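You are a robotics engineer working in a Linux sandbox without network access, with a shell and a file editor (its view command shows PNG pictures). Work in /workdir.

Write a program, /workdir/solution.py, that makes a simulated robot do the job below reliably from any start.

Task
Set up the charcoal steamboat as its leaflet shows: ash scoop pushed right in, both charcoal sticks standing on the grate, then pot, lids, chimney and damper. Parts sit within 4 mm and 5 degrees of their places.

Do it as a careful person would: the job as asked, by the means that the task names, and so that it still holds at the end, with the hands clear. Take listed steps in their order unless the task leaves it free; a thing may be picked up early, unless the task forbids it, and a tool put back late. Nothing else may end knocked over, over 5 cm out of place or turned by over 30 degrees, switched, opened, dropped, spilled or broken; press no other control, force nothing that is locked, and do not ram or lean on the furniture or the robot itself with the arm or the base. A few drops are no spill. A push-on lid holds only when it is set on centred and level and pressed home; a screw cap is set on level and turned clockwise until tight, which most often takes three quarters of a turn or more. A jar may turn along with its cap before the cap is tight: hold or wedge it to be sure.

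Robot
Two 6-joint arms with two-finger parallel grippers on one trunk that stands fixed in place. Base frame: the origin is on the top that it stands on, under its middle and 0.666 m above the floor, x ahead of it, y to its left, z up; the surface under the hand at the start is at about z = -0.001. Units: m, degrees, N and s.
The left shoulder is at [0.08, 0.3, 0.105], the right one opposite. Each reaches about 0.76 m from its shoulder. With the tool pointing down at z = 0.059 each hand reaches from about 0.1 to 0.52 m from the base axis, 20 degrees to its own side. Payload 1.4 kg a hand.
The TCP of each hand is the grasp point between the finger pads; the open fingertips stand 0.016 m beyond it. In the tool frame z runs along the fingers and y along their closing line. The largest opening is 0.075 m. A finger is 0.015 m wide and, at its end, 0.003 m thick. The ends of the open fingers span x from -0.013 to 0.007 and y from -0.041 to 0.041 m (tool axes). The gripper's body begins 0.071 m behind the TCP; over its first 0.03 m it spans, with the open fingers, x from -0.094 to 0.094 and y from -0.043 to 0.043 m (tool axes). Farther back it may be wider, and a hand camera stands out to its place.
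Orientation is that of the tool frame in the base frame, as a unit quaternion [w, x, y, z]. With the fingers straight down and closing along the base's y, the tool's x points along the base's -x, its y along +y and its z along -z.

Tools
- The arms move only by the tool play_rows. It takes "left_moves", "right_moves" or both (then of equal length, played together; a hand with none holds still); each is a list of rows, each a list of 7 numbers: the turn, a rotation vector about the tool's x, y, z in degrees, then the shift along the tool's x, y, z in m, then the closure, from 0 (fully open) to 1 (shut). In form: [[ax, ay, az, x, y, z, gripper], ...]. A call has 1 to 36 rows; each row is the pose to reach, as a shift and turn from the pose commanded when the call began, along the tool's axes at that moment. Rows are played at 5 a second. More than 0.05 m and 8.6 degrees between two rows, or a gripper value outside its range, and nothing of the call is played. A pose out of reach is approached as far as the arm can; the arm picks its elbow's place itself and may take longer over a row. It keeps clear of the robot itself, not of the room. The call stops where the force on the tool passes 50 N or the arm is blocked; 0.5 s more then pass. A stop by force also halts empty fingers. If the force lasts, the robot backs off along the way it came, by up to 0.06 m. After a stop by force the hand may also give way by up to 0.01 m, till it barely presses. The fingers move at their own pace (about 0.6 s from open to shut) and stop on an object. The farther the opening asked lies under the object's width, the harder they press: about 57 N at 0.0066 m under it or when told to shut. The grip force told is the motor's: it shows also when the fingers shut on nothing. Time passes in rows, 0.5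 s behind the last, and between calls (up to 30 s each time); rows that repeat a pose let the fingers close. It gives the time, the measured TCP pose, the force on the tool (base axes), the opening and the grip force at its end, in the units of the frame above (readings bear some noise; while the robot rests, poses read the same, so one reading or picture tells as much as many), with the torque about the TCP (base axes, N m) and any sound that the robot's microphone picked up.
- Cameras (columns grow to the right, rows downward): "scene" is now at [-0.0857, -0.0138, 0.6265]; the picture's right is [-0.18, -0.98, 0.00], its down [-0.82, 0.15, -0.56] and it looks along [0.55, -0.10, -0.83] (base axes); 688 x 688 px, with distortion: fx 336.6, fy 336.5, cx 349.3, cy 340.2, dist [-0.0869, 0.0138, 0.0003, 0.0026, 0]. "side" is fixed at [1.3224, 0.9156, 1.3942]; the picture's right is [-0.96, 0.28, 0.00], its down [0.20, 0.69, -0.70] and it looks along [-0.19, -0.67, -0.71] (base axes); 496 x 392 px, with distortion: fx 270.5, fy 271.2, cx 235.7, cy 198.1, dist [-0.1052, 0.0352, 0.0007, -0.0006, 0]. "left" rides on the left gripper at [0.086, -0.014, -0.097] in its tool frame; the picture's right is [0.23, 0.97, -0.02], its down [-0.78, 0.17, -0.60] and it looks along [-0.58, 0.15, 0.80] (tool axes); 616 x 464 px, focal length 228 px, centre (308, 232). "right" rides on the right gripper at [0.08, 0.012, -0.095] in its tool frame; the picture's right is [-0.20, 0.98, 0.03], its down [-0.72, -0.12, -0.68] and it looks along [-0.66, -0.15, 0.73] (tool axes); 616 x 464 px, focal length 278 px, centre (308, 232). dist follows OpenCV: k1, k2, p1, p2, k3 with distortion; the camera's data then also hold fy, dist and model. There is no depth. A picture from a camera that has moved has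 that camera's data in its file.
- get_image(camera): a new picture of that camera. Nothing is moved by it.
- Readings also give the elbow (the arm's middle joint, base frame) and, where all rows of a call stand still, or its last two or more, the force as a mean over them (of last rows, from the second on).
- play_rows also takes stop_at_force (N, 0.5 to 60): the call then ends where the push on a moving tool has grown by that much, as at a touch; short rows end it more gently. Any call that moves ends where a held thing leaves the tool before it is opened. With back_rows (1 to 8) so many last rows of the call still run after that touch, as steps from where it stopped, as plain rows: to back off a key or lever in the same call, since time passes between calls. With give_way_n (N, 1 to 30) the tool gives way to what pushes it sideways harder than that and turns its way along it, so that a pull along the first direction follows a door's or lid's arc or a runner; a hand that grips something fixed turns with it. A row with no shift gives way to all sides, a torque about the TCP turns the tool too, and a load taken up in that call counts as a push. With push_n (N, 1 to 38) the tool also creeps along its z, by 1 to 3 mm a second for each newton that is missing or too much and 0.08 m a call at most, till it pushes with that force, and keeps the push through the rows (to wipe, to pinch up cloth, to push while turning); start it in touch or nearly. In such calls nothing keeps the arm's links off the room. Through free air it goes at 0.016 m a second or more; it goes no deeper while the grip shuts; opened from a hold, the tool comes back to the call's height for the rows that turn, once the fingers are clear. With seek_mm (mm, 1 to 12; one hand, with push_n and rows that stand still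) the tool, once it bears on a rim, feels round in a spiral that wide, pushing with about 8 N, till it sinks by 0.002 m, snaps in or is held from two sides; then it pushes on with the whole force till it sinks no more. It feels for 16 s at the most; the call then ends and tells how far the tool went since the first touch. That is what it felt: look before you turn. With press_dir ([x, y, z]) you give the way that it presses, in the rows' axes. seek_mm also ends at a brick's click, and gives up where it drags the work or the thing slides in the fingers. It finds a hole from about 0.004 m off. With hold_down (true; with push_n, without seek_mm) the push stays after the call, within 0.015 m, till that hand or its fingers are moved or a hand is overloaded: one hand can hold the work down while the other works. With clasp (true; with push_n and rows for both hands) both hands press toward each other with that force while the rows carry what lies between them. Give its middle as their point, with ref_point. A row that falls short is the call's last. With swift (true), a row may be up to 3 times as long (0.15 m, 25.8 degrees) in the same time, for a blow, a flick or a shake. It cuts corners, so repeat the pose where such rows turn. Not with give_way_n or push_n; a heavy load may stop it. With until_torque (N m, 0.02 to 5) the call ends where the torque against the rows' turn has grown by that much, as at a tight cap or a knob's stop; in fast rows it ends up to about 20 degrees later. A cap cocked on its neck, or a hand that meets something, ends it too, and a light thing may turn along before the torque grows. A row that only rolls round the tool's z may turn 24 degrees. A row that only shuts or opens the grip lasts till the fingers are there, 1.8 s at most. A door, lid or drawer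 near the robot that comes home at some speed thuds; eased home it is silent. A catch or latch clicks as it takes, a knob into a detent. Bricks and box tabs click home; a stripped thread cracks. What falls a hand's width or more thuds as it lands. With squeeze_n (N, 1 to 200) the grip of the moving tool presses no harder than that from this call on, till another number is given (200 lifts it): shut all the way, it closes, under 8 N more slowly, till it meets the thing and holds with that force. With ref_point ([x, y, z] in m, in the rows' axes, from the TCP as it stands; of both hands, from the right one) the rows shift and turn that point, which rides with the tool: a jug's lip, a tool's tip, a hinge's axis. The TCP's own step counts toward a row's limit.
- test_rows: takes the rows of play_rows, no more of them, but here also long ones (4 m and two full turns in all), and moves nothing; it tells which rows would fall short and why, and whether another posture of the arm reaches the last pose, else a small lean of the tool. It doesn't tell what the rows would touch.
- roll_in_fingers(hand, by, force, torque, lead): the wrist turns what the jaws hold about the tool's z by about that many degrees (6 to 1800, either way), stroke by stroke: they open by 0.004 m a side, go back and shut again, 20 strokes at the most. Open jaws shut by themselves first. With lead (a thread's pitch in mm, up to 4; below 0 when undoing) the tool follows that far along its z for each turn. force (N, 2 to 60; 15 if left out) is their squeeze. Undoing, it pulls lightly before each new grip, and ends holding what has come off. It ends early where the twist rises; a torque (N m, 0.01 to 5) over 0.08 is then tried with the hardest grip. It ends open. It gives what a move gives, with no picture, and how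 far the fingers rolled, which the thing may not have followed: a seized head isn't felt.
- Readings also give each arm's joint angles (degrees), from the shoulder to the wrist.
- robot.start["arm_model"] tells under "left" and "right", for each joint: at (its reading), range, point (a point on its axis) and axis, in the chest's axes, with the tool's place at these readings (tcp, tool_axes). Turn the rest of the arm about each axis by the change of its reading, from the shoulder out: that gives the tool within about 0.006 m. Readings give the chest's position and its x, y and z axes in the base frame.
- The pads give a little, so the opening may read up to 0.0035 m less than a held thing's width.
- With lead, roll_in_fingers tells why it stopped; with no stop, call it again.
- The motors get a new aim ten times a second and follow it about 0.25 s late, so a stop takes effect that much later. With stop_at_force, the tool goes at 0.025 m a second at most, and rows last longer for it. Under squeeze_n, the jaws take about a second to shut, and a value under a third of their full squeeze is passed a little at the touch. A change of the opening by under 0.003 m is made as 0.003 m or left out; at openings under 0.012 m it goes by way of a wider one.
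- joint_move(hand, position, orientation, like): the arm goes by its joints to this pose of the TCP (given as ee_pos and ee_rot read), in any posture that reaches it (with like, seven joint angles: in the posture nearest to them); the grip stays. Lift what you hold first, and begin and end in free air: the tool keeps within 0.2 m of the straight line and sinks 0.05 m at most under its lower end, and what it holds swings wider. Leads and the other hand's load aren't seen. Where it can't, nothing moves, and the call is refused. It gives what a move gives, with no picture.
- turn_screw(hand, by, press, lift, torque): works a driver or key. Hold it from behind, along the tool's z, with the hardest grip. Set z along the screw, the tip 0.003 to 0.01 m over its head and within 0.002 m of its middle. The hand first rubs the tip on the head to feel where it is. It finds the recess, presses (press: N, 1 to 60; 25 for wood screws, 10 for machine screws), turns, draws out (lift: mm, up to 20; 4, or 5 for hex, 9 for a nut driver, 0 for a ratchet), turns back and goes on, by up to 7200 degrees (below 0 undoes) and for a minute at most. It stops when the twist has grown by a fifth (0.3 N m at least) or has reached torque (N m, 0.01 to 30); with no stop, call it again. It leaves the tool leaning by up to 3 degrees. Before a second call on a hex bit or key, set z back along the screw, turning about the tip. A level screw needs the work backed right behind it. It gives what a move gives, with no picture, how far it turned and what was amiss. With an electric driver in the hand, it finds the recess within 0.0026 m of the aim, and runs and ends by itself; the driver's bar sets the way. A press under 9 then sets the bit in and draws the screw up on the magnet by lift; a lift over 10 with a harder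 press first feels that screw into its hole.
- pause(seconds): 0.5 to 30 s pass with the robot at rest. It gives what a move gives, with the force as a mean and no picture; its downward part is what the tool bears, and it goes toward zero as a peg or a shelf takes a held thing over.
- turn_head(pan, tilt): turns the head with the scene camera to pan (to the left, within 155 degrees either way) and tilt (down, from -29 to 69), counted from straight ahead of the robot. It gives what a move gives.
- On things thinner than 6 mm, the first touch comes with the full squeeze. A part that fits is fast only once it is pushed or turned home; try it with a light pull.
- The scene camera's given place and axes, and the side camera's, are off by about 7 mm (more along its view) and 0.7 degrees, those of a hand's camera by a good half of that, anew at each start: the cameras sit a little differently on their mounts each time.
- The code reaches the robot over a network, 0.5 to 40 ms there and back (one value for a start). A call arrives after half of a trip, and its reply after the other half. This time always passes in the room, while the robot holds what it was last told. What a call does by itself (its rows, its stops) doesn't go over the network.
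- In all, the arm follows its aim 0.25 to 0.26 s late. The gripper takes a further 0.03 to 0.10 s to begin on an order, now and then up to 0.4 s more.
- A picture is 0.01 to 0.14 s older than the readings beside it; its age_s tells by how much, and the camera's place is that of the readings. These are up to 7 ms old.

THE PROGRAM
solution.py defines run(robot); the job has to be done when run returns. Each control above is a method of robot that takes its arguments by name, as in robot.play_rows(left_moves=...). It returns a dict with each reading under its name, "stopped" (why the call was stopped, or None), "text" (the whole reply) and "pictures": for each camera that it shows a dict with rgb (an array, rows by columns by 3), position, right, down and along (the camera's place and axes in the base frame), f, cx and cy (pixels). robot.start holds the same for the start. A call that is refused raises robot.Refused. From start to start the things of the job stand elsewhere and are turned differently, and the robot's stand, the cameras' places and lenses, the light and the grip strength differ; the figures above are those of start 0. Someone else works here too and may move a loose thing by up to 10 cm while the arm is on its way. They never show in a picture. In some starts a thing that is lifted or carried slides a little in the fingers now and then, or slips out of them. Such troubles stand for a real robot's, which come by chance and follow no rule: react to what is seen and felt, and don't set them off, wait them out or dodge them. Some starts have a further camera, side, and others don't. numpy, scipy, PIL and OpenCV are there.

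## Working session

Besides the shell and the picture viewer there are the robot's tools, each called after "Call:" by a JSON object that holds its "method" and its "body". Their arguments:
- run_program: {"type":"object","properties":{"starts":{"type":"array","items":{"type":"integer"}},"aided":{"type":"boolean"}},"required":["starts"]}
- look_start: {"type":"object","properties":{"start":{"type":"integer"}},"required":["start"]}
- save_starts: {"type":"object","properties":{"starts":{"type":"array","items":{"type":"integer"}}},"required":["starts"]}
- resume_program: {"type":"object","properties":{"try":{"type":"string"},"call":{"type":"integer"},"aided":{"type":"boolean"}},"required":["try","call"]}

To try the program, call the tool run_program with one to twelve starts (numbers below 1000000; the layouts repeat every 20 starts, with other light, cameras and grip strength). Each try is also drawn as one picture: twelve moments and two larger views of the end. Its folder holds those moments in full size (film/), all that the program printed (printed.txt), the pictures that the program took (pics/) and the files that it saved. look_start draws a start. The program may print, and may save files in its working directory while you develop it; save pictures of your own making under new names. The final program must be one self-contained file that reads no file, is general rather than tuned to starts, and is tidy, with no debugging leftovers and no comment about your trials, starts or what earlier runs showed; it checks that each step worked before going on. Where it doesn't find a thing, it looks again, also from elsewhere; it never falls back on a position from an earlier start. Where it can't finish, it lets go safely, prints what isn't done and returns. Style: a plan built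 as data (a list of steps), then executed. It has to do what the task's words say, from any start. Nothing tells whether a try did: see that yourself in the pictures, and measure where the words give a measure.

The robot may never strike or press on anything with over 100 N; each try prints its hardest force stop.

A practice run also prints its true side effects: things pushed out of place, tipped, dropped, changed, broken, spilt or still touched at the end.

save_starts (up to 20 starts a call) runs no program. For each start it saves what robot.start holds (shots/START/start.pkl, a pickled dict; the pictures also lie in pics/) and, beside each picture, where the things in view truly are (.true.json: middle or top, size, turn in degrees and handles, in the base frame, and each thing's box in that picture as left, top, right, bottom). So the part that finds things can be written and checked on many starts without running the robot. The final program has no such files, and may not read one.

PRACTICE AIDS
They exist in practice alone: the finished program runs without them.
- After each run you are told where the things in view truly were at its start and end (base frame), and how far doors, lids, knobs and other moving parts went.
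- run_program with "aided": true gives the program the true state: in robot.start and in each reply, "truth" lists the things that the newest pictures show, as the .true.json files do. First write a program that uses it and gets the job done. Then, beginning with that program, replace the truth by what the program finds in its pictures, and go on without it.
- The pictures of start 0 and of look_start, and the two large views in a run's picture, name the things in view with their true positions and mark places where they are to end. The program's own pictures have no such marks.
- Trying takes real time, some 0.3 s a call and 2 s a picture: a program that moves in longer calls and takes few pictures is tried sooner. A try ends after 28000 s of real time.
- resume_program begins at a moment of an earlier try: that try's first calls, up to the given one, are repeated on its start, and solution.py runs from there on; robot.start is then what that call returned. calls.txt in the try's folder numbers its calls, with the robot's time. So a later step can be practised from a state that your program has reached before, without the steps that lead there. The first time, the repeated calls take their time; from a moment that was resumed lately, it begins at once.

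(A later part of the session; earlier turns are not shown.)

```bash
cd /workdir && ls && wc -l src/* && cat src/i_job.py
```

```text
ba.py
build.py
crop.py
dev.py
e1.py
e2.py
ed.py
ev.py
kfit.py
mock.py
mont.py
off.py
old
pics
rt.py
runs
shapes0.py
shapes1.py
shots
solution.py
src
start0
sv.py
t1.py
t10.py
t11.py
t12.py
t13.py
t14.py
t2.py
t3.py
t4.py
t5.py
t6.py
t7.py
t8.py
t9.py
tail.py
v
   92 src/a_geom.py
  150 src/b_solids.py
   90 src/c_parts.py
  117 src/d_arm.py
  159 src/e_vision.py
  408 src/f_scene.py
  233 src/g_plan.py
  159 src/h_robot.py
  263 src/i_job.py
 1671 total


# ---------------------------------------------------------------- the job

Step = collections.namedtuple("Step", "what shape on seat yaw way aim")


def from_above(*heights):
    return [(0, 0, height) for height in (*heights, -1.5)]


# A seat is in mm and degrees, from the part that takes it and along the stand's axes.
# A way lists offsets from the seat; at each the part is lined up to within `aim` mm.
PLAN = [
    Step("the ash scoop pushed into the stand", SCOOP, "stand", (0, -38.3, 11.8), 0,
         [(0, -80, 75), (0, -78, 3), (0, -62, 2), (0, -42, 1.5), (0, -12, 1.5), (0, 4, 0)], 2),
    Step("the grate in the stand", GRATE, "stand", (0, 0, 45.3), 0, from_above(55, 34), 1.7),
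    Step("one charcoal stick standing on the grate", STICK, "grate", (21, 0, 5.5), 0, from_above(55, 27, 5), 2),
    Step("the other charcoal stick standing on the grate", STICK, "grate", (-21, 0, 5.5), 0, from_above(55, 27, 5), 2),
    Step("the pot on the stand", POT, "stand", (0, 0, 66), 0, from_above(48, 14), 1.3),
    Step("one half lid on the pot", LID, "pot", (0.8, 0, 61.9), 90, from_above(35, 13), 1.5),
    Step("the other half lid on the pot", LID, "pot", (-0.8, 0, 61.9), -90, from_above(35, 13, 6), 1.5),
    Step("the chimney on the pot", CHIMNEY, "pot", (0, 0, 91.5), 0, from_above(40, 22), 0.9),
    Step("the damper in the chimney", DAMPER, "chimney", (0, 0, 63.8), 0, from_above(32, 13), 1.5),
]
ATTEMPTS = 8
SQUEEZE = 35


class Job:
    """Carries out the plan's steps and checks each of them with the cameras."""

    def __init__(self, robot):
        self.rig = Rig(robot)
        self.scene, self.planner = self.rig.scene, self.rig.planner
        self.stand = self.scene.parts["stand"]
        self.unloaded_lead = None

    # ------------------------------------------------------------ judging

    def where(self, body):
        return self.rig.tool(body.holder) @ body.pose if body.holder else body.pose

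    def frame(self, step):
        return flat_pose(self.scene.parts[step.on].pose[:3, 3], yaw_of(self.stand.pose))

    def seat(self, step):
        return self.frame(step) @ flat_pose(np.array(step.seat) * MM * self.stand.scale, step.yaw * DEG)

    def off(self, body, goal):
        """How far a part is from a goal: the shift of its middle, and the angle."""
        T, middle = self.where(body), body.shape.middle * body.scale
        goal = max(body.alike(goal), key=lambda alike: np.trace(alike[:3, :3].T @ T[:3, :3]))
        turned = twist_between(T, goal)[3:]
        return apply(T, middle) - apply(goal, middle), norm(turned if body.shape.period else turned[:2])

    def sits(self, body, goal):
        shift, angle = self.off(body, goal)
        return norm(shift * [1, 1, 0.7]) < 3.5 * MM and angle < 4.5 * DEG

    def seated(self, step):
        """The part that sits in the step's seat, if any."""
        return next((body for body in self.scene.bodies
                     if body.base and body.shape is step.shape and self.sits(body, self.seat(step))), None)

    # ------------------------------------------------------------ seeing

    def look_round(self, points, distance, elevation, earlier=()):
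        """Views of each point from the empty hands, each from another side."""
        views, hands = list(earlier), [hand for hand in HANDS if not self.scene.held(hand)]
        for point, hand in itertools.product(points, hands):
            with contextlib.suppress(Trouble):
                self.rig.face(hand, point, distance, elevation, [view.camera[:3, 3] for view in views[-4:]])
                views += self.rig.look(hand)
        return views

    def search(self, body):
        """Looks for a lost part, first round where it was last, then all over the board."""
        board, last, views = self.scene.board, body.middle * [1, 1, 0], []
        all_over = apply(board.pose, corners((-0.75, 0, 0.75), (-1, 0.5), [0]) * BOARD.high * board.scale)
        for points, needed in (([last], 0.72), ([last] * 2, 0.6), (all_over, 0.5)):
            views = self.look_round(points, 0.28, 60 * DEG, views)
            snapshot(self.scene, views, 2, body)  # DEV
            if views and self.scene.find(views, body, needed):
                self.scene.fit(self.scene.best_views(views, body, 5), [body], (3, 2), fresh=False)
                self.scene.belief.keep()
                body.doubt(spread(1, 0.3, 1, 0.3))
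                note("found", body.name, body.middle / MM, yaw_of(body.pose) / DEG, tilt_of(body.pose) / DEG)  # DEV
                return
        raise Trouble(f"the {body.name} is nowhere to be seen")

    def lose(self, body, why):
        body.assume(self.where(body), spread(4, 4, 4))
        body.known = False
        raise Trouble(f"the {body.name} {why}")

    def watch_loose(self, hand, body):
        """Looks whether a part is still where it was."""
        body.doubt(spread(1.5, 0.1, 2, 0.2))
        if not self.scene.confirm(self.rig.look(hand), body, spread(6, 0.1, 6, 0.2)):
            self.lose(body, "isn't where it was")

    def watch_held(self, body, width, *hands):
        """Feels whether a part is still in the fingers, and looks how it sits there and where the stand is."""
        if self.rig.opening[body.holder] < 0.6 * width:
            self.lose(body, "has left the fingers")
        views = self.rig.look(*hands)
        slid = [nudge(np.array([x * MM, 0, z * MM, 0, swing * DEG, 0])) @ body.pose
                for x, z in ((0, 0), (0, 8), (7, 3), (-7, 3)) for swing in (-20, -10, 0, 10, 20)]
        self.scene.confirm(views, body, spread(3, 5, 5), slid)
        self.scene.confirm(views, self.stand, spread(6, 0.05, 1, 0.1))

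    # ------------------------------------------------------------ handling

    def fetch(self, move):
        """Sends the other hand to watch the goal, and picks the part up."""
        rig, body, hand, arm = self.rig, move.body, move.hand, self.scene.arms[move.hand]
        stations = arm.joints(np.array([shifted(body.pose, HOVER), shifted(move.goal, move.way[0]), move.goal]) @ move.grip)
        swept = self.planner.sweep(hand, resample(stations, 15 * DEG), move.width,
                                   [moved_beads(inverse(move.grip), body.spheres)])
        rig.face(other(hand), move.goal[:3, 3], 0.2, 35 * DEG, [(move.goal @ move.grip @ arm.mount)[:3, 3]], swept)
        if not rig.travel(hand, stations[0]):
            raise Trouble(f"the {hand} arm was stopped on its way")
        self.watch_loose(hand, body)
        rig.set_fingers(hand, move.width + FINGER_ROOM)
        rig.glide(hand, shifted(body.pose, 0.75 * HOVER) @ move.grip)
        for _ in range(3):
            arrived = rig.glide(hand, body.pose @ move.grip)
            self.watch_loose(hand, body)
            if not arrived:
                self.planner.bar(hand, rig.joints[hand])
                raise Trouble(f"the fingers don't get down to the {body.name}")
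            if norm(twist_between(rig.tool(hand), body.pose @ move.grip)[:3]) < 1.6 * MM:
                break
        rig.set_fingers(hand, 0, squeeze_n=200 if body.shape is POT else SQUEEZE)
        note("opening", rig.opening[hand] / MM, "for", move.width / MM)  # DEV
        if abs(rig.opening[hand] + MM - move.width) > 6 * MM:
            self.lose(body, "isn't between the fingers")
        body.assume(inverse(rig.tool(hand)) @ body.pose, spread(1.2, 2.5, 2.5), hand)
        self.unloaded_lead = rig.lead[hand]
        rig.glide(hand, shifted(rig.tool(hand), HOVER), guard=None)
        rig.allow_for_sag(hand)
        self.watch_held(body, move.width, hand)

    def line_up(self, body, width, goal, aim):
        """Steers a held part to a pose by sight; `goal` gives that pose as it is believed to be.
        Tells whether nothing was in its way."""
        for _ in range(3):
            arrived = self.rig.glide(body.holder, goal() @ inverse(body.pose))
            self.watch_held(body, width, *HANDS)
            shift, angle = self.off(body, goal())
            note("line up", shift / MM, angle / DEG)  # DEV
            if not arrived or (norm(shift * [1, 1, 0.6]) < aim and angle < 1.5 * DEG):
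                break
        return arrived

    def deliver(self, move, frame=pose, aim=3 * MM):
        """Brings the held part along its way to the goal, which stays fixed to the frame, and lets go of it."""
        rig, body, hand = self.rig, move.body, move.hand

        def goal(offset):
            return shifted(frame() @ move.goal, offset)

        if np.isinf(self.planner.costs_as_held(body, move.width, [goal(0 * Z)], move.way)[0]):
            note("infeasible as held")  # DEV
        arrived = rig.travel(hand, self.scene.arms[hand].joints(goal(move.way[0]) @ inverse(body.pose)))
        self.watch_held(body, move.width, *HANDS)
        if not arrived:
            raise Trouble(f"the {hand} arm was stopped on its way")
        rig.allow_for_sag(hand)
        if norm(self.off(body, goal(move.way[0]))[0][:2]) > 3 * MM:
            rig.glide(hand, goal(move.way[0]) @ inverse(body.pose))
        for _ in range(3):
            if all(self.line_up(body, move.width, functools.partial(goal, offset), aim) for offset in move.way[1:-1]):
                rig.glide(hand, goal(move.way[-1]) @ inverse(body.pose))
                self.watch_held(body, move.width, *HANDS)
                note("sits?", body.name, self.off(body, goal(0 * Z))[0] / MM, self.off(body, goal(0 * Z))[1] / DEG)  # DEV
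                if self.sits(body, goal(0 * Z)):
                    return self.let_go(hand, move.way[0] * Z)
            rig.glide(hand, goal(move.way[1]) @ inverse(body.pose))
        raise Trouble(f"the {body.name} doesn't go home")

    def let_go(self, hand, rise):
        """Lets the ground take the part's weight, opens, rises, and looks whether the part has stayed."""
        rig, body = self.rig, self.scene.held(hand)
        sag, rig.lead[hand] = rig.lead[hand] - self.unloaded_lead, self.unloaded_lead
        if norm(sag) > DEG:
            rig.glide(hand, rig.tool(hand))
        body.assume(self.where(body), spread(1.2, 1.5, 2))
        rig.set_fingers(hand, rig.opening[hand] + FINGER_ROOM)
        rig.glide(hand, shifted(rig.tool(hand), rise))
        if not self.scene.confirm(rig.look(*HANDS), body, spread(3, 4, 4)):
            self.lose(body, "didn't stay where it was put")

    def recover(self):
        """Gets both hands free and into the air after trouble."""
        rig = self.rig
        for hand in HANDS:
            body = self.scene.held(hand)
            if body:
                rig.glide(hand, shifted(rig.tool(hand), HOVER))
                places = sorted(self.planner.free_places(body, self.where(body)),
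                                key=lambda place: norm(twist_between(place, self.where(body)) * [5, 5, 5, 1, 1, 1]))[:150]
                costs = self.planner.costs_as_held(body, rig.opening[hand], places, LOWERING)
                self.deliver(Move(0, body, hand, None, rig.opening[hand], places[costs.argmin()], LOWERING))
            elif rig.closure[hand]:
                rig.set_fingers(hand, rig.opening[hand] + (FINGER_ROOM if rig.closure[hand] == 1 else 0))
                rig.glide(hand, shifted(rig.tool(hand), HOVER))

    # ------------------------------------------------------------ steps

    def attempt(self, step):
        """Makes one move toward the step's end."""
        for body in self.scene.parts.values():
            if not body.known:
                self.search(body)
        seat, frame, taken = self.seat(step), self.frame(step), [self.seated(done) for done in PLAN]
        loose = [body for body in self.scene.parts.values() if body.shape is step.shape and body not in taken]
        way = np.array(step.way) * MM * loose[0].scale @ frame[:3, :3].T
        stopovers = [seat @ flat_pose(0 * Z, yaw * DEG) @ flip for yaw in range(10, 360, 20)
                     for flip in loose[0].flips() if step.shape is STICK]
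        move = min((self.planner.move(body, seat, way, stopovers) for body in loose), key=lambda move: move.cost)
        body = move.body
        note("MOVE", move.body.name, move.hand, "cost", move.cost, "to", move.goal[:3, 3] / MM, "tilt", np.arctan2(*-(move.goal @ move.grip)[2, [0, 2]]) / DEG, "width", move.width / MM)  # DEV
        if np.isinf(move.cost):
            self.lose(body, "can't be taken where it seems to be")
        self.fetch(move)
        self.deliver(move._replace(goal=inverse(frame) @ move.goal), functools.partial(self.frame, step), step.aim * MM)
        seat = self.seat(step)
        note("SITS?", body.name, self.off(body, seat)[0] / MM, self.off(body, seat)[1] / DEG)  # DEV
        if self.sits(body, seat):
            T = max(body.alike(body.pose), key=lambda alike: alike[2, 2])
            body.assume(flat_pose((*T[:2, 3], seat[2, 3]), yaw_of(T)), spread(0.7, 0.1, 0.7, 0.4), base=self.stand)

    def perform(self, plan):
        """Works on the first step that isn't done, until all are."""
        tries = collections.Counter()
        while step := next((step for step in plan if not self.seated(step)), None):
            tries[step.what] += 1
            if tries[step.what] > ATTEMPTS:
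                raise Trouble("all attempts failed")
            try:
                self.attempt(step)
            except Trouble as trouble:
                print(f"Trying again, as {trouble}.")
                note("TROUBLE", trouble)  # DEV
                self.recover()

    def withdraw(self):
        for hand in sorted(HANDS, key=lambda hand: -self.rig.tool(hand)[2, 3]):
            self.rig.travel(hand, mirrored(hand, PARK))


def run(robot):
    job = Job(robot)
    try:
        job.rig.survey()
        job.perform(PLAN)
        job.withdraw()
    except Trouble as trouble:
        print(f"Stopping, as {trouble}.")
    missing = [step.what for step in PLAN if not job.seated(step)]
    print("Not done: " + "; ".join(missing) + "." if missing else "The steamboat is set up.")
```

```bash
cd /workdir && cat src/f_scene.py && cat src/h_robot.py
```

```text
# ---------------------------------------------------------------- what is known about the scene

def spread(shift, tilt, yaw, rise=None):
    """Standard deviations of a pose, from mm and degrees."""
    return np.r_[np.array([shift, shift, shift if rise is None else rise]) * MM, np.array([tilt, tilt, yaw]) * DEG]


class Belief:
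    """Gaussian belief over all unknowns. `x` is tried out against the evidence, then kept or dropped."""

    def __init__(self):
        self.x, self.mean, self.cov, self.info = np.zeros(0), np.zeros(0), np.zeros((0, 0)), None

    def add(self, sigma):
        block = len(self.x) + np.arange(len(sigma))
        self.x, self.mean, self.cov = (np.pad(a, (0, len(sigma))) for a in (self.x, self.mean, self.cov))
        self.fade(block, 0, sigma)
        return block

    def fade(self, block, kept, sigma):
        """Keeps only a share of what is known about a block, and adds new doubt."""
        self.x[block] *= kept
        self.mean[block] *= kept
        self.cov[block] *= kept
        self.cov[:, block] *= kept
        self.cov[block, block] += np.square(sigma)

    def weigh(self, J, gaps, weights, reach):
        """Robust least squares of gaps = J @ change, together with what was known before."""
        prior, change = np.linalg.inv(self.cov), np.zeros(len(self.x))
        for share in (1, 0.7, 0.5, 0.4, 0.35, 0.35):
            weighted = J.T * (weights / (1 + ((gaps - J @ change) / (0.5 + share * reach)) ** 2) ** 2)
            self.info = prior + weighted @ J
            change = np.linalg.solve(self.info, weighted @ gaps + prior @ (self.mean - self.x))
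        self.x += change

    def drop(self, first):
        """Forgets the unknowns from this one on."""
        self.x, self.mean, self.cov = self.x[:first], self.mean[:first], self.cov[:first, :first]

    def keep(self):
        cov = np.linalg.inv(self.info)
        self.mean, self.cov = self.x.copy(), (cov + cov.T) / 2


Stance = collections.namedtuple("Stance", "joints opening play")
Outline = collections.namedtuple("Outline", "points pixels normals inner outer")
JOINT_PLAY = np.full(6, 0.17 * DEG)


class ArmModel:
    """Where an arm and its camera truly are for given readings: the base, the joints' zeros and
    the camera's mount are off by unknown amounts, and the joints have some play."""

    def __init__(self, belief, hand, mount):
        self.belief, self.hand, self.mount, self.gains = belief, hand, mount, np.ones(3, np.float32)
        self.base_error = belief.add(spread(9, 0.8, 0.5))
        self.zeros = belief.add(np.array([0.4, 0.8, 1.3, 3, 2.5, 2.5]) * DEG)
        self.mount_error = belief.add(spread(0.8, 0.35, 0.35))
        self.play = belief.add(JOINT_PLAY)

    @property
    def base(self):
        return shifted(BASE[self.hand], -7 * MM * Z) @ nudge(self.belief.x[self.base_error])

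    def offsets(self, play):
        return self.belief.x[self.zeros] + self.belief.x[play]

    def frames(self, stance):
        return chain(self.base, stance.joints + self.offsets(stance.play))

    def joints(self, tools):
        """The readings at which the tool truly has these poses."""
        return joints_for(self.base, tools) - self.offsets(self.play)

    def screws(self, stance):
        frames, S = self.frames(stance), np.zeros((6, len(self.belief.x)))
        S[:, self.base_error] = screws(self.base)
        S[:, self.zeros] = S[:, stance.play] = np.array([screws(T)[:, 3:] @ a for T, a in zip(frames, AXES)]).T
        return S


class Body:
    """A part and what is believed about its pose: in the world, or in the tool frame of the hand that holds it.
    A part with a base moves along with that base. The world's z counts from the top of the board."""

    def __init__(self, belief, name, shape, size):
        self.belief, self.name, self.shape, self.size = belief, name, shape, size
        self.block, self.known, self.holder, self.base = belief.add(np.ones(6)), False, None, None
        self.pivot = self.anchor = np.eye(4)

    @property
    def scale(self):
        return 1 + self.belief.x[self.size]

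    @property
    def hinge(self):
        return self.base.pose @ self.pivot if self.base else self.pivot

    @property
    def pose(self):
        return self.hinge @ nudge(self.belief.x[self.block]) @ self.anchor

    @property
    def middle(self):
        return apply(self.pose, self.shape.middle * self.scale)

    @property
    def spheres(self):
        points = self.shape.sparse * self.scale
        return np.c_[points, np.full(len(points), 2 * MM)]

    def assume(self, T, sigma, holder=None, base=None):
        hinge = np.eye(4) if holder else pose(p=apply(T, self.shape.middle * self.scale))
        self.pivot, self.anchor = inverse(base.pose) @ hinge if base else hinge, inverse(hinge) @ T
        self.known, self.holder, self.base = True, holder, base
        self.belief.fade(self.block, 0, sigma)

    def doubt(self, sigma):
        self.belief.fade(self.block, 1, sigma)

    def screws(self, frame):
        S = self.base.screws(frame) if self.base else np.zeros((6, len(self.belief.x)))
        S[:, self.block] = screws(frame @ self.hinge @ pose(p=self.belief.x[self.block[:3]]))
        return S

    def points(self, T):
        return apply(T, self.shape.points * self.scale)

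    def local(self, T, points):
        return (points - T[:3, 3]) @ T[:3, :3] / self.scale

    def distance(self, T, points):
        return self.shape.distance(self.local(T, points)) * self.scale.min()

    def flips(self):
        """Poses in its own frame that leave the part as it is, end for end."""
        return [np.eye(4), pose(turn(X * np.pi), 2 * self.shape.middle * self.scale)][:1 + self.shape.reversible]

    def alike(self, T):
        """Poses that can't be told from T."""
        yaws = np.arange(0, 2 * np.pi - DEG, self.shape.period or 30 * DEG)
        return [T @ flat_pose(0 * Z, yaw) @ flip for flip in self.flips() for yaw in yaws]

    def lying(self, rest):
        """The rest pose at true size, with its middle over the origin and its underside at z = 0."""
        middle = apply(rest, self.shape.middle * self.scale)
        return shifted(rest, -np.r_[middle[:2], self.points(rest)[:, 2].min()])

    def level_edges(self, T):
        """Points and tangents of the level edges that show from above."""
        eye = self.local(T, T[:3, 3] + 2 * Z)
        rows = np.vstack([solid.edges(eye, self.shape.radius / 6) for solid in self.shape.solids])
        rows = rows[self.shape.cast(eye, unit(rows[:, :3] - eye))[0] > norm(rows[:, :3] - eye) - MM]
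        points, tangents = apply(T, rows[:, :3] * self.scale), unit(rows[:, 3:6]) @ T[:3, :3].T
        level = np.abs(tangents[:, 2]) < 0.3
        return points[level], tangents[level]


PARTS = {"stand": STAND, "pot": POT, "first lid": LID, "second lid": LID, "grate": GRATE, "scoop": SCOOP,
         "chimney": CHIMNEY, "damper": DAMPER, "first stick": STICK, "second stick": STICK}


class Scene:
    """Fits the parts' shapes, the arms' errors and the common sizes to the edges in the pictures."""

    def __init__(self, mounts):
        belief = self.belief = Belief()
        self.arms = {hand: ArmModel(belief, hand, mounts[hand]) for hand in HANDS}
        size = belief.add([0.06, 0.12])[[0, 0, 1]]
        self.parts = {name: Body(belief, name, shape, size) for name, shape in PARTS.items()}
        self.board = Body(belief, "board", BOARD, belief.add([0.1, 0.1, 0.1]))

    @property
    def bodies(self):
        return [body for body in (self.board, *self.parts.values()) if body.known]

    @property
    def table_height(self):
        return BOARD.low[2] * self.board.scale[2]

    def held(self, hand):
        return next((body for body in self.bodies if body.holder == hand), None)

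    def beyond_board(self, points):
        """How far points lie outside the board, along its length and its depth."""
        return (np.abs(self.board.local(self.board.pose, points)) - BOARD.high)[..., :2] * self.board.scale[:2]

    def pose_in(self, view, body):
        return self.arms[body.holder].frames(view.stances[body.holder])[6] @ body.pose if body.holder else body.pose

    def aim(self, view):
        """Sets the view's camera and blanks out the robot. Gives the camera's screws."""
        arm, stance = self.arms[view.hand], view.stances[view.hand]
        tool, S = arm.frames(stance)[6], arm.screws(stance)
        S[:, arm.mount_error] = screws(tool)
        view.camera = tool @ nudge(self.belief.x[arm.mount_error]) @ arm.mount
        view.free[1:-1, 1:-1] = 1
        for hand, stance in view.stances.items():
            frames = self.arms[hand].frames(stance)
            for piece in [PALM] + [p for piece in FINGER_PIECES for p in both_fingers(piece, stance.opening)]:
                view.blank(view.free, apply(frames[6], piece))
            for link in LINK_BEADS if hand != view.hand else (1,):
                spheres = moved_beads(frames[link], LINK_BEADS[link])
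                depths = view.local(spheres[:, :3])[:, 2]
                for centre, depth, radius in zip(view.project(spheres[:, :3]), depths, spheres[:, 3]):
                    if depth > 0.06:
                        cv2.circle(view.free, centre.astype(int).tolist(), int(view.f * radius / depth), 0, -1)
        view.free = cv2.erode(view.free, np.ones((7, 7), np.uint8))
        return S

    def cast(self, view, rays):
        depth, material = np.full(len(rays), np.inf), np.full(len(rays), ANY)
        for body in self.bodies:
            T = self.pose_in(view, body)
            t, met = body.shape.cast(body.local(T, view.camera[:3, 3]), rays @ T[:3, :3] / body.scale)
            depth, material = np.minimum(t, depth), np.where(t < depth, met, material)
        return depth, material

    def outline(self, view, body, solids=None):
        """Points on the edges of a body that the view should show, about five pixels apart."""
        T, eye = self.pose_in(view, body), view.camera[:3, 3]
        local_eye = body.local(T, eye)
        step = (2 + 30 * min(body.shape.radius, 0.25)) * max(norm(local_eye - body.shape.middle), 0.1) / view.f
        rows = np.vstack([solid.edges(local_eye, step) for solid in solids or body.shape.solids])
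        rows = rows[view.shows(apply(T, rows[:, :3] * body.scale))]
        points = apply(T, rows[:, :3] * body.scale)
        pixels, normals = view.project(points), view.normals(points, rows[:, 3:6] * body.scale @ T[:3, :3].T)
        outward = view.project(points + unit(rows[:, 6:9]) @ T[:3, :3].T * 1e-4) - pixels
        normals[(outward * normals).sum(1) < 0] *= -1
        depth, material = self.cast(view, view.rays(np.vstack([pixels, pixels + 2 * normals])))
        shown = depth[:len(rows)] > norm(points - eye) - 1.5 * MM
        return Outline(*(a[shown] for a in (points, pixels, normals, rows[:, 9].astype(int), material[len(rows):])))

    def evidence(self, view, body, camera_screws, reach):
        """For each outline point: how the unknowns move it, its gap to the picture's edge, its weight, its reach."""
        line, T = self.outline(view, body), self.pose_in(view, body)
        if len(line.points) < 4:
            return None
        p = view.local(line.points)
        pull = np.c_[line.normals, -(line.normals * p[:, :2]).sum(1) / p[:, 2]] * view.f / p[:, 2:]
        pull = pull @ view.camera[:3, :3].T
        S = body.screws(T @ inverse(body.pose)) - camera_screws
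        if body.holder:
            S += self.arms[body.holder].screws(view.stances[body.holder])
        J = np.c_[pull, np.cross(line.points, pull)] @ S
        for k, column in zip(body.size, (pull @ T[:3, :3] * body.local(T, line.points)).T):
            J[:, k] += column
        reach = np.minimum(reach, 2 + 3 * np.sqrt((J @ self.belief.cov * J).sum(1)))
        gaps, good = view.find_edges(line.pixels, line.normals, line.inner, line.outer, reach)
        faint = (line.inner == line.outer) | (line.inner == ANY)
        good = good * np.where(faint, np.where(reach < 4.5, 0.4, 0.04), 1)
        variance = 0.4 ** 2 + (0.3 * MM * view.f / p[:, 2]) ** 2 + (0.05 * reach) ** 2
        return J, gaps, good / variance / max(1, good.sum() / 20), reach

    def fit(self, views, bodies, reaches, fresh=True):
        """Moves the belief until the outlines meet the edges. Cameras move along only in fresh views."""
        for reach in reaches:
            found = [(np.zeros((0, len(self.belief.x))), [], [], [])]
            for view in views:
                S = self.aim(view) if fresh else np.zeros((6, len(self.belief.x)))
                found += filter(None, (self.evidence(view, body, S, reach) for body in bodies))
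            self.belief.weigh(*map(np.concatenate, zip(*found)))
        for view in views if fresh else ():
            self.aim(view)

    def support(self, views, body):
        """The share of the body's outline that lies on fitting edges, and the number of points shown."""
        met = [np.zeros(0)]
        for view in views:
            line = self.outline(view, body)
            met.append(ramp(view.edge_quality(line, 1.5), 0.04, 0.25)[(line.inner != line.outer) & (line.inner != ANY)])
        met = np.concatenate(met)
        return met.sum() / (len(met) + 4), len(met)

    def shown(self, views):
        return [body for body in self.bodies
                if any(view.shows(body.points(self.pose_in(view, body))).any() for view in views)]

    def track(self, views):
        """Takes in what fresh views show of the known bodies."""
        for body in self.bodies[1:]:
            body.doubt(spread(0.5, 0.7, 0.7) if body.holder else spread(0.2, 0.01, 0.1, 0.02))
        for view in views:
            self.aim(view)
        self.fit(views, self.shown(views), (10, 6, 4, 2.5, 2))
        self.belief.keep()

    def best_turn(self, views, body):
        """The body's pose, turned about its axis to where its handles or marks fit best."""
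        T, marks = body.pose, [solid for solid in body.shape.solids if not isinstance(solid, Lathe)]

        def score(turned):
            body.anchor = inverse(body.hinge @ nudge(self.belief.x[body.block])) @ turned
            met = np.concatenate([view.edge_quality(self.outline(view, body, marks), 3) for view in views])
            return met.sum() / (len(met) + 10)

        return max((T @ flat_pose(0 * Z, yaw) for yaw in np.arange(0, body.shape.period, 4 * DEG)), key=score)

    def guesses(self, plan, body, on_board):
        """Poses in which the body's level edges lie best along those in the plan, where its colour shows."""
        shape, found = body.shape, []
        beyond = self.beyond_board(plan.cells).max(2)
        off_posts = post_gap(plan.cells) > 0.01
        ground, allowed = (0, beyond < 0.01) if on_board else (self.table_height, (beyond > 0) & (beyond < 0.2) & off_posts)
        for rest, period in shape.rests:
            rest = body.lying(rest)
            spot = apply(rest, shape.spot * body.scale)
            rest = shifted(rest, np.r_[-spot[:2], ground])
            chosen = np.flatnonzero(allowed & (plan.colours(ground + spot[2])[..., shape.colour] > 0.35))
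            points, tangents = body.level_edges(rest)
            best, yaws = np.zeros(allowed.size, np.float32), np.zeros(allowed.size)
            for yaw in np.arange(0, period + 1e-3, max(3 * DEG, 3.5 * MM / shape.radius)):
                score = plan.agreement(chosen, points @ turn(Z * yaw).T, tangents @ turn(Z * yaw).T)
                better = score > best[chosen]
                best[chosen[better]], yaws[chosen[better]] = score[better], yaw
            peaks = (best == cv2.dilate(best.reshape(allowed.shape), np.ones((7, 7))).ravel()) & (best > 0.03)
            found += sorted(((best[i], flat_pose(plan.cells.reshape(-1, 3)[i], yaws[i]) @ rest)
                             for i in np.flatnonzero(peaks)), key=lambda guess: guess[0])[-3:]
        found.sort(key=lambda guess: -guess[0])
        return [T for score, T in found if score > 0.6 * found[0][0]]

    def best_views(self, views, body, count):
        def worth(view):
            T = self.pose_in(view, body)
            return view.shows(body.points(T)).mean() / norm(view.local(T[:3, 3]))

        return sorted(views, key=worth)[-count:]

    def try_poses(self, views, body, poses, sigma, reaches):
        """Fits the body from each pose, without changing the belief. Gives the best support and the pose that has it."""
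        results, before = [(0, None)], {thing: dict(vars(thing)) for thing in (self.belief, body)}
        for T in poses:
            vars(self.belief).update(copy.deepcopy(before[self.belief]))
            body.assume(T, sigma, body.holder)
            best = self.best_views(views, body, 5)
            self.fit(best, [body], reaches, fresh=False)
            results.append((self.support(best, body)[0] - 0.04 * (len(results) > 1), body.pose))
        for thing, state in before.items():
            vars(thing).update(state)
        return max(results, key=lambda result: result[0])

    def confirm(self, views, body, sigma, others=()):
        """Tells whether the views show the part. If it has shifted by about sigma from where it was believed
        to be, or from one of the other poses, the belief follows."""
        share = self.support(views, body)[0]
        if share < 0.85:
            better, T = self.try_poses(views, body, [body.pose, *(others if share < 0.65 else ())], sigma, (16, 10, 6, 3, 2))
            if better > max(share + 0.08, 0.5):
                note("  regained", body.name, share, better, twist_between(body.pose, T) / np.repeat([MM, DEG], 3))  # DEV
                body.assume(T, sigma, body.holder, body.base)
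                self.fit(views, self.shown(views), (3, 2))
                self.belief.keep()
                snapshot(self, views, 1)  # DEV
        share, count = self.support(views, body)
        return share > 0.4 or count < 12

    def plan(self, views):
        """The views without what is already known in them."""
        masks = [view.free.copy() for view in views]
        for (view, mask), body in itertools.product(zip(views, masks), self.parts.values()):
            if body.known:
                view.blank(mask, body.points(self.pose_in(view, body)))
        return GroundPlan(views, masks)

    def find(self, views, body, needed=0.5):
        """Searches the board, then the table round it, for a loose part."""
        body.known, level = False, spread(4, 0.1, 8, 0.5)
        plan, best = self.plan(views), None
        for on_board in (True, False):
            if best is None or needed < 0.72:
                share, T = self.try_poses(views, body, self.guesses(plan, body, on_board), level, (4, 3, 2))
                needed, best = (share, T) if share > needed else (needed, best)
        if best is not None:
            body.assume(best, level)
            if body.shape in (POT, STAND):
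                body.assume(self.best_turn(self.best_views(views, body, 4), body), level)
        return body.known

    def survey(self, views):
        """Calibrates both arms and finds what the first round of views shows."""
        for hand, arm in self.arms.items():
            own = [view for view in views if view.hand == hand]
            arm.gains = grey_balance([view.image for view in own])
            for view in own:
                view.image *= arm.gains
            arm.mount = mount_from_fingers(own, arm.mount)
        for view in views:
            self.aim(view)
        plan = self.plan(views)
        green = cv2.morphologyEx(np.uint8(plan.colours(0)[..., GREEN] > 0.4), cv2.MORPH_OPEN, np.ones((11, 11)))
        centre, sides, angle = cv2.minAreaRect(np.float32(plan.cells[green > 0, :2]))
        yaw = wrap((angle + 90 * (sides[0] > sides[1])) * DEG, np.pi) - np.pi / 2
        self.board.assume(flat_pose((*centre, 0), yaw), spread(40, 0.05, 8, 0.05))
        self.belief.x[self.board.size[:2]] = np.sort(sides)[::-1] / (2 * BOARD.high[:2]) - 1
        stand = self.parts["stand"]
        for body in (stand, self.parts["pot"]):
            blob = cv2.blur(plan.colours(0.03)[..., body.shape.colour], (70, 70))
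            blob *= self.beyond_board(plan.cells).max(2) < 0
            body.assume(pose(p=plan.cells.reshape(-1, 3)[blob.argmax()]), spread(40, 0.1, 0.1, 0.2))
        self.fit(views, self.bodies, (40, 28, 18, 10, 6, 3))
        stand.assume(flat_pose(stand.pose[:3, 3] * [1, 1, 0], yaw_of(self.board.pose)), spread(20, 0.1, 0.7, 0.2))
        for body in list(self.parts.values())[1:]:
            self.find(views, body)
        self.fit(views, self.bodies, (4, 3, 2))
        self.belief.keep()


# ---------------------------------------------------------------- moving and looking

SURVEY = np.array([[-29, -12, 6, -13, 5, 14], [-26, -6, -1, -6, -15, 76], [-3, -15, 19, -18, -38, 74],
                   [12, -38, 27, -8, -20, 101], [-42, -35, 22, -27, 5, -35], [-42, -7, 11, -11, 35, -83],
                   [-27, -34, 26, -9, 27, -108]]) * DEG
PARK = np.array([15, -25, 15, -20, 0, 0]) * DEG
GUARD = 16
ROW_SHIFT, ROW_TURN, ROWS_PER_CALL = 0.035, 7 * DEG, 36


def tool_pose(reading, hand):
    return pose(Rotation.from_quat(np.roll(reading[hand + "_ee_rot"], -1)).as_matrix(), reading[hand + "_ee_pos"])


def camera_pose(picture):
    axes = np.transpose([picture[axis] for axis in ("right", "down", "along")])
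    return pose(Rotation.from_matrix(axes).as_matrix(), picture["position"])


def twist_between(A, B):
    """Shift and turn from A to B, in A's axes."""
    D = inverse(A) @ B
    return np.r_[D[:3, 3], turn_vector(D[:3, :3])]


def timed(hand, waypoints, pace):
    """Tool poses, one a row, that start gently, follow the joint waypoints and come to rest."""
    path = resample(waypoints, 1.5 * DEG)
    tools = chain(BASE[hand], path)[6]
    steps = np.array([twist_between(*pair) for pair in zip(tools, tools[1:])])
    steps = np.max([norm(steps[:, :3]) / ROW_SHIFT, norm(steps[:, 3:]) / ROW_TURN,
                    np.abs(np.diff(path, axis=0)).max(1) / ROW_TURN], axis=0)
    elapsed = np.r_[0, np.cumsum(steps + 1e-9)] / pace
    rows = np.arange(int(elapsed[-1]) + 3)
    speeds = np.minimum(np.minimum(rows + 1, rows[::-1] + 1), 3)
    times = np.r_[0, np.cumsum(speeds) / speeds.sum(), 1] * elapsed[-1]
    return list(chain(BASE[hand], np.transpose([np.interp(times, elapsed, joint) for joint in path.T]))[6])


class Rig:
    """The robot's arms and cameras, moved and read in the scene's terms."""

    def __init__(self, robot):
        self.robot, self.joints, self.opening, self.closure = robot, {}, {}, dict.fromkeys(HANDS, 0.0)
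        self.read(robot.start)
        self.commanded, self.lead = dict(self.joints), {hand: np.zeros(6) for hand in HANDS}
        self.mounts = {hand: inverse(tool_pose(robot.start, hand)) @ camera_pose(self.picture(hand)) for hand in HANDS}
        self.scene = Scene(self.mounts)
        self.planner = Planner(self.scene)

    def read(self, reading):
        for hand in HANDS:
            self.joints[hand] = joints_for(BASE[hand], tool_pose(reading, hand))
            self.opening[hand] = reading[hand + "_opening"]

    def picture(self, hand):
        return self.robot.get_image(camera=hand)["pictures"][hand]

    def stance(self, hand):
        return Stance(self.joints[hand], self.opening[hand], self.scene.arms[hand].play)

    def tool(self, hand):
        """Where the tool truly is."""
        return self.scene.arms[hand].frames(self.stance(hand))[6]

    def bulk(self, hand):
        return self.planner.sweep(hand, [self.joints[hand]], self.opening[hand], self.planner.load(hand))[0]

    def play(self, paths, pace=1.0, **options):
        """Moves each hand through its joint waypoints. Tells whether nothing stopped it.
        The command leads by as much as the soft joints have lately trailed it."""
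        tools = {hand: timed(hand, [self.commanded[hand], *(path + self.lead[hand])], pace) for hand, path in paths.items()}
        count, before = max(map(len, tools.values())), dict(self.joints)
        for first in range(0, count - 1, ROWS_PER_CALL):
            for hand, poses in tools.items():
                start, *rest = (poses + poses[-1:] * (count - len(poses)))[first:first + ROWS_PER_CALL + 1]
                twists = [twist_between(start, T) for T in rest]
                options[hand + "_moves"] = [np.r_[t[3:] / DEG, t[:3], self.closure[hand]].tolist() for t in twists]
            reply = self.robot.play_rows(**options)
            self.read(reply)
            stopped = reply["stopped"] or "out of reach" in reply["text"]
            if stopped:
                note("stopped", reply["stopped"], reply[hand + "_ft_force"], [v for k, v in reply.items() if "out of" in k])  # DEV
                break
        for hand, path in paths.items():
            aim = self.joints[hand] if stopped else path[-1]
            self.commanded[hand] = aim + self.lead[hand]
            self.lead[hand] = self.lead[hand] + np.clip(0.4 * (aim - self.joints[hand]), -0.2 * DEG, 0.2 * DEG)
            kept = 0.98 * np.exp(-norm(self.joints[hand] - before[hand]) / (70 * DEG))
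            self.scene.belief.fade(self.scene.arms[hand].play, kept, JOINT_PLAY * np.sqrt(1 - kept ** 2))
            if f"{hand} hand out of reach" in reply["text"]:
                self.planner.bar(hand, self.joints[hand])
        return not stopped

    def allow_for_sag(self, hand):
        """Lets the command lead by as much as a load makes the arm sag."""
        if norm(self.commanded[hand] - self.lead[hand] - self.joints[hand]) > DEG:
            self.lead[hand] = self.commanded[hand] - self.joints[hand]

    def set_fingers(self, hand, opening, **options):
        self.closure[hand] = float(np.clip(1 - opening / FULL_OPENING, 0, 1))
        rows = [[0, 0, 0, 0, 0, 0, self.closure[hand]]] * 3
        self.read(self.robot.play_rows(**{hand + "_moves": rows}, **options))

    def travel(self, hand, joints):
        """Goes to a joint pose by a clear route."""
        route = self.planner.route(hand, self.joints[hand], joints, self.opening[hand], self.bulk(other(hand)))
        return self.play({hand: route[1:]}, 0.7 if self.scene.held(hand) else 1) and norm(self.joints[hand] - joints) < 6 * DEG

    def glide(self, hand, target, guard=GUARD):
        """Moves the tool slowly and straight to a true pose, until the push has grown by the guard.
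        Tells whether it got there."""
        start = self.tool(hand)
        twist = twist_between(start, target)
        path = self.scene.arms[hand].joints(np.array([start @ nudge(twist * k / 8) for k in range(1, 9)]))
        self.play({hand: np.clip(path, *LIMITS)}, 0.25, **({"stop_at_force": guard} if guard else {}))
        note("  glide", hand, (target[:3, 3] - start[:3, 3]) / MM, "left", (target[:3, 3] - self.tool(hand)[:3, 3]) / MM, norm(twist_between(self.tool(hand), target)[3:]) / DEG)  # DEV
        return norm(twist_between(self.tool(hand), target)[:3]) < 7 * MM

    def views(self, hands):
        pictures = {hand: self.picture(hand) for hand in hands}
        for hand, picture in pictures.items():
            self.joints[hand] = joints_for(BASE[hand], camera_pose(picture) @ inverse(self.mounts[hand]))
        return [View(hand, picture, {side: self.stance(side) for side in HANDS}, self.scene.arms[hand].gains)
                for hand, picture in pictures.items()]

    def look(self, *hands):
        views = self.views(hands)
        snapshot(self.scene, views, 0)  # DEV
        self.scene.track(views)
        snapshot(self.scene, views, 1)  # DEV
        return views

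    def face(self, hand, point, distance, elevation, eyes=(), avoid=()):
        """Brings an empty hand's camera to a good view of the point."""
        avoid = np.vstack([self.bulk(other(hand)), *avoid])
        for joints in itertools.islice(self.planner.viewpoints(hand, point, distance, elevation, avoid, eyes), 0, 30, 10):
            with contextlib.suppress(Trouble):
                if self.travel(hand, joints):
                    return self.set_fingers(hand, FULL_OPENING) if self.closure[hand] else None
        raise Trouble(f"the {hand} hand can't get a view")

    def survey(self):
        """Looks all over the table with both hands."""
        belief, views = self.scene.belief, []
        raised = {hand: shifted(chain(BASE[hand], q)[6], (-0.05, 0, 0.07)) for hand, q in self.joints.items()}
        self.play({hand: [np.clip(joints_for(BASE[hand], T), LIMITS[0] + 3 * DEG, LIMITS[1] - 3 * DEG)]
                   for hand, T in raised.items()})
        lasting = len(belief.x)
        for q in SURVEY:
            self.play({hand: [mirrored(hand, q)] for hand in HANDS})
            for view in self.views(HANDS):
                view.stances[view.hand] = view.stances[view.hand]._replace(play=belief.add(JOINT_PLAY))
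                views.append(view)
        self.scene.survey(views)
        snapshot(self.scene, views, 1)  # DEV
        belief.drop(lasting)
```

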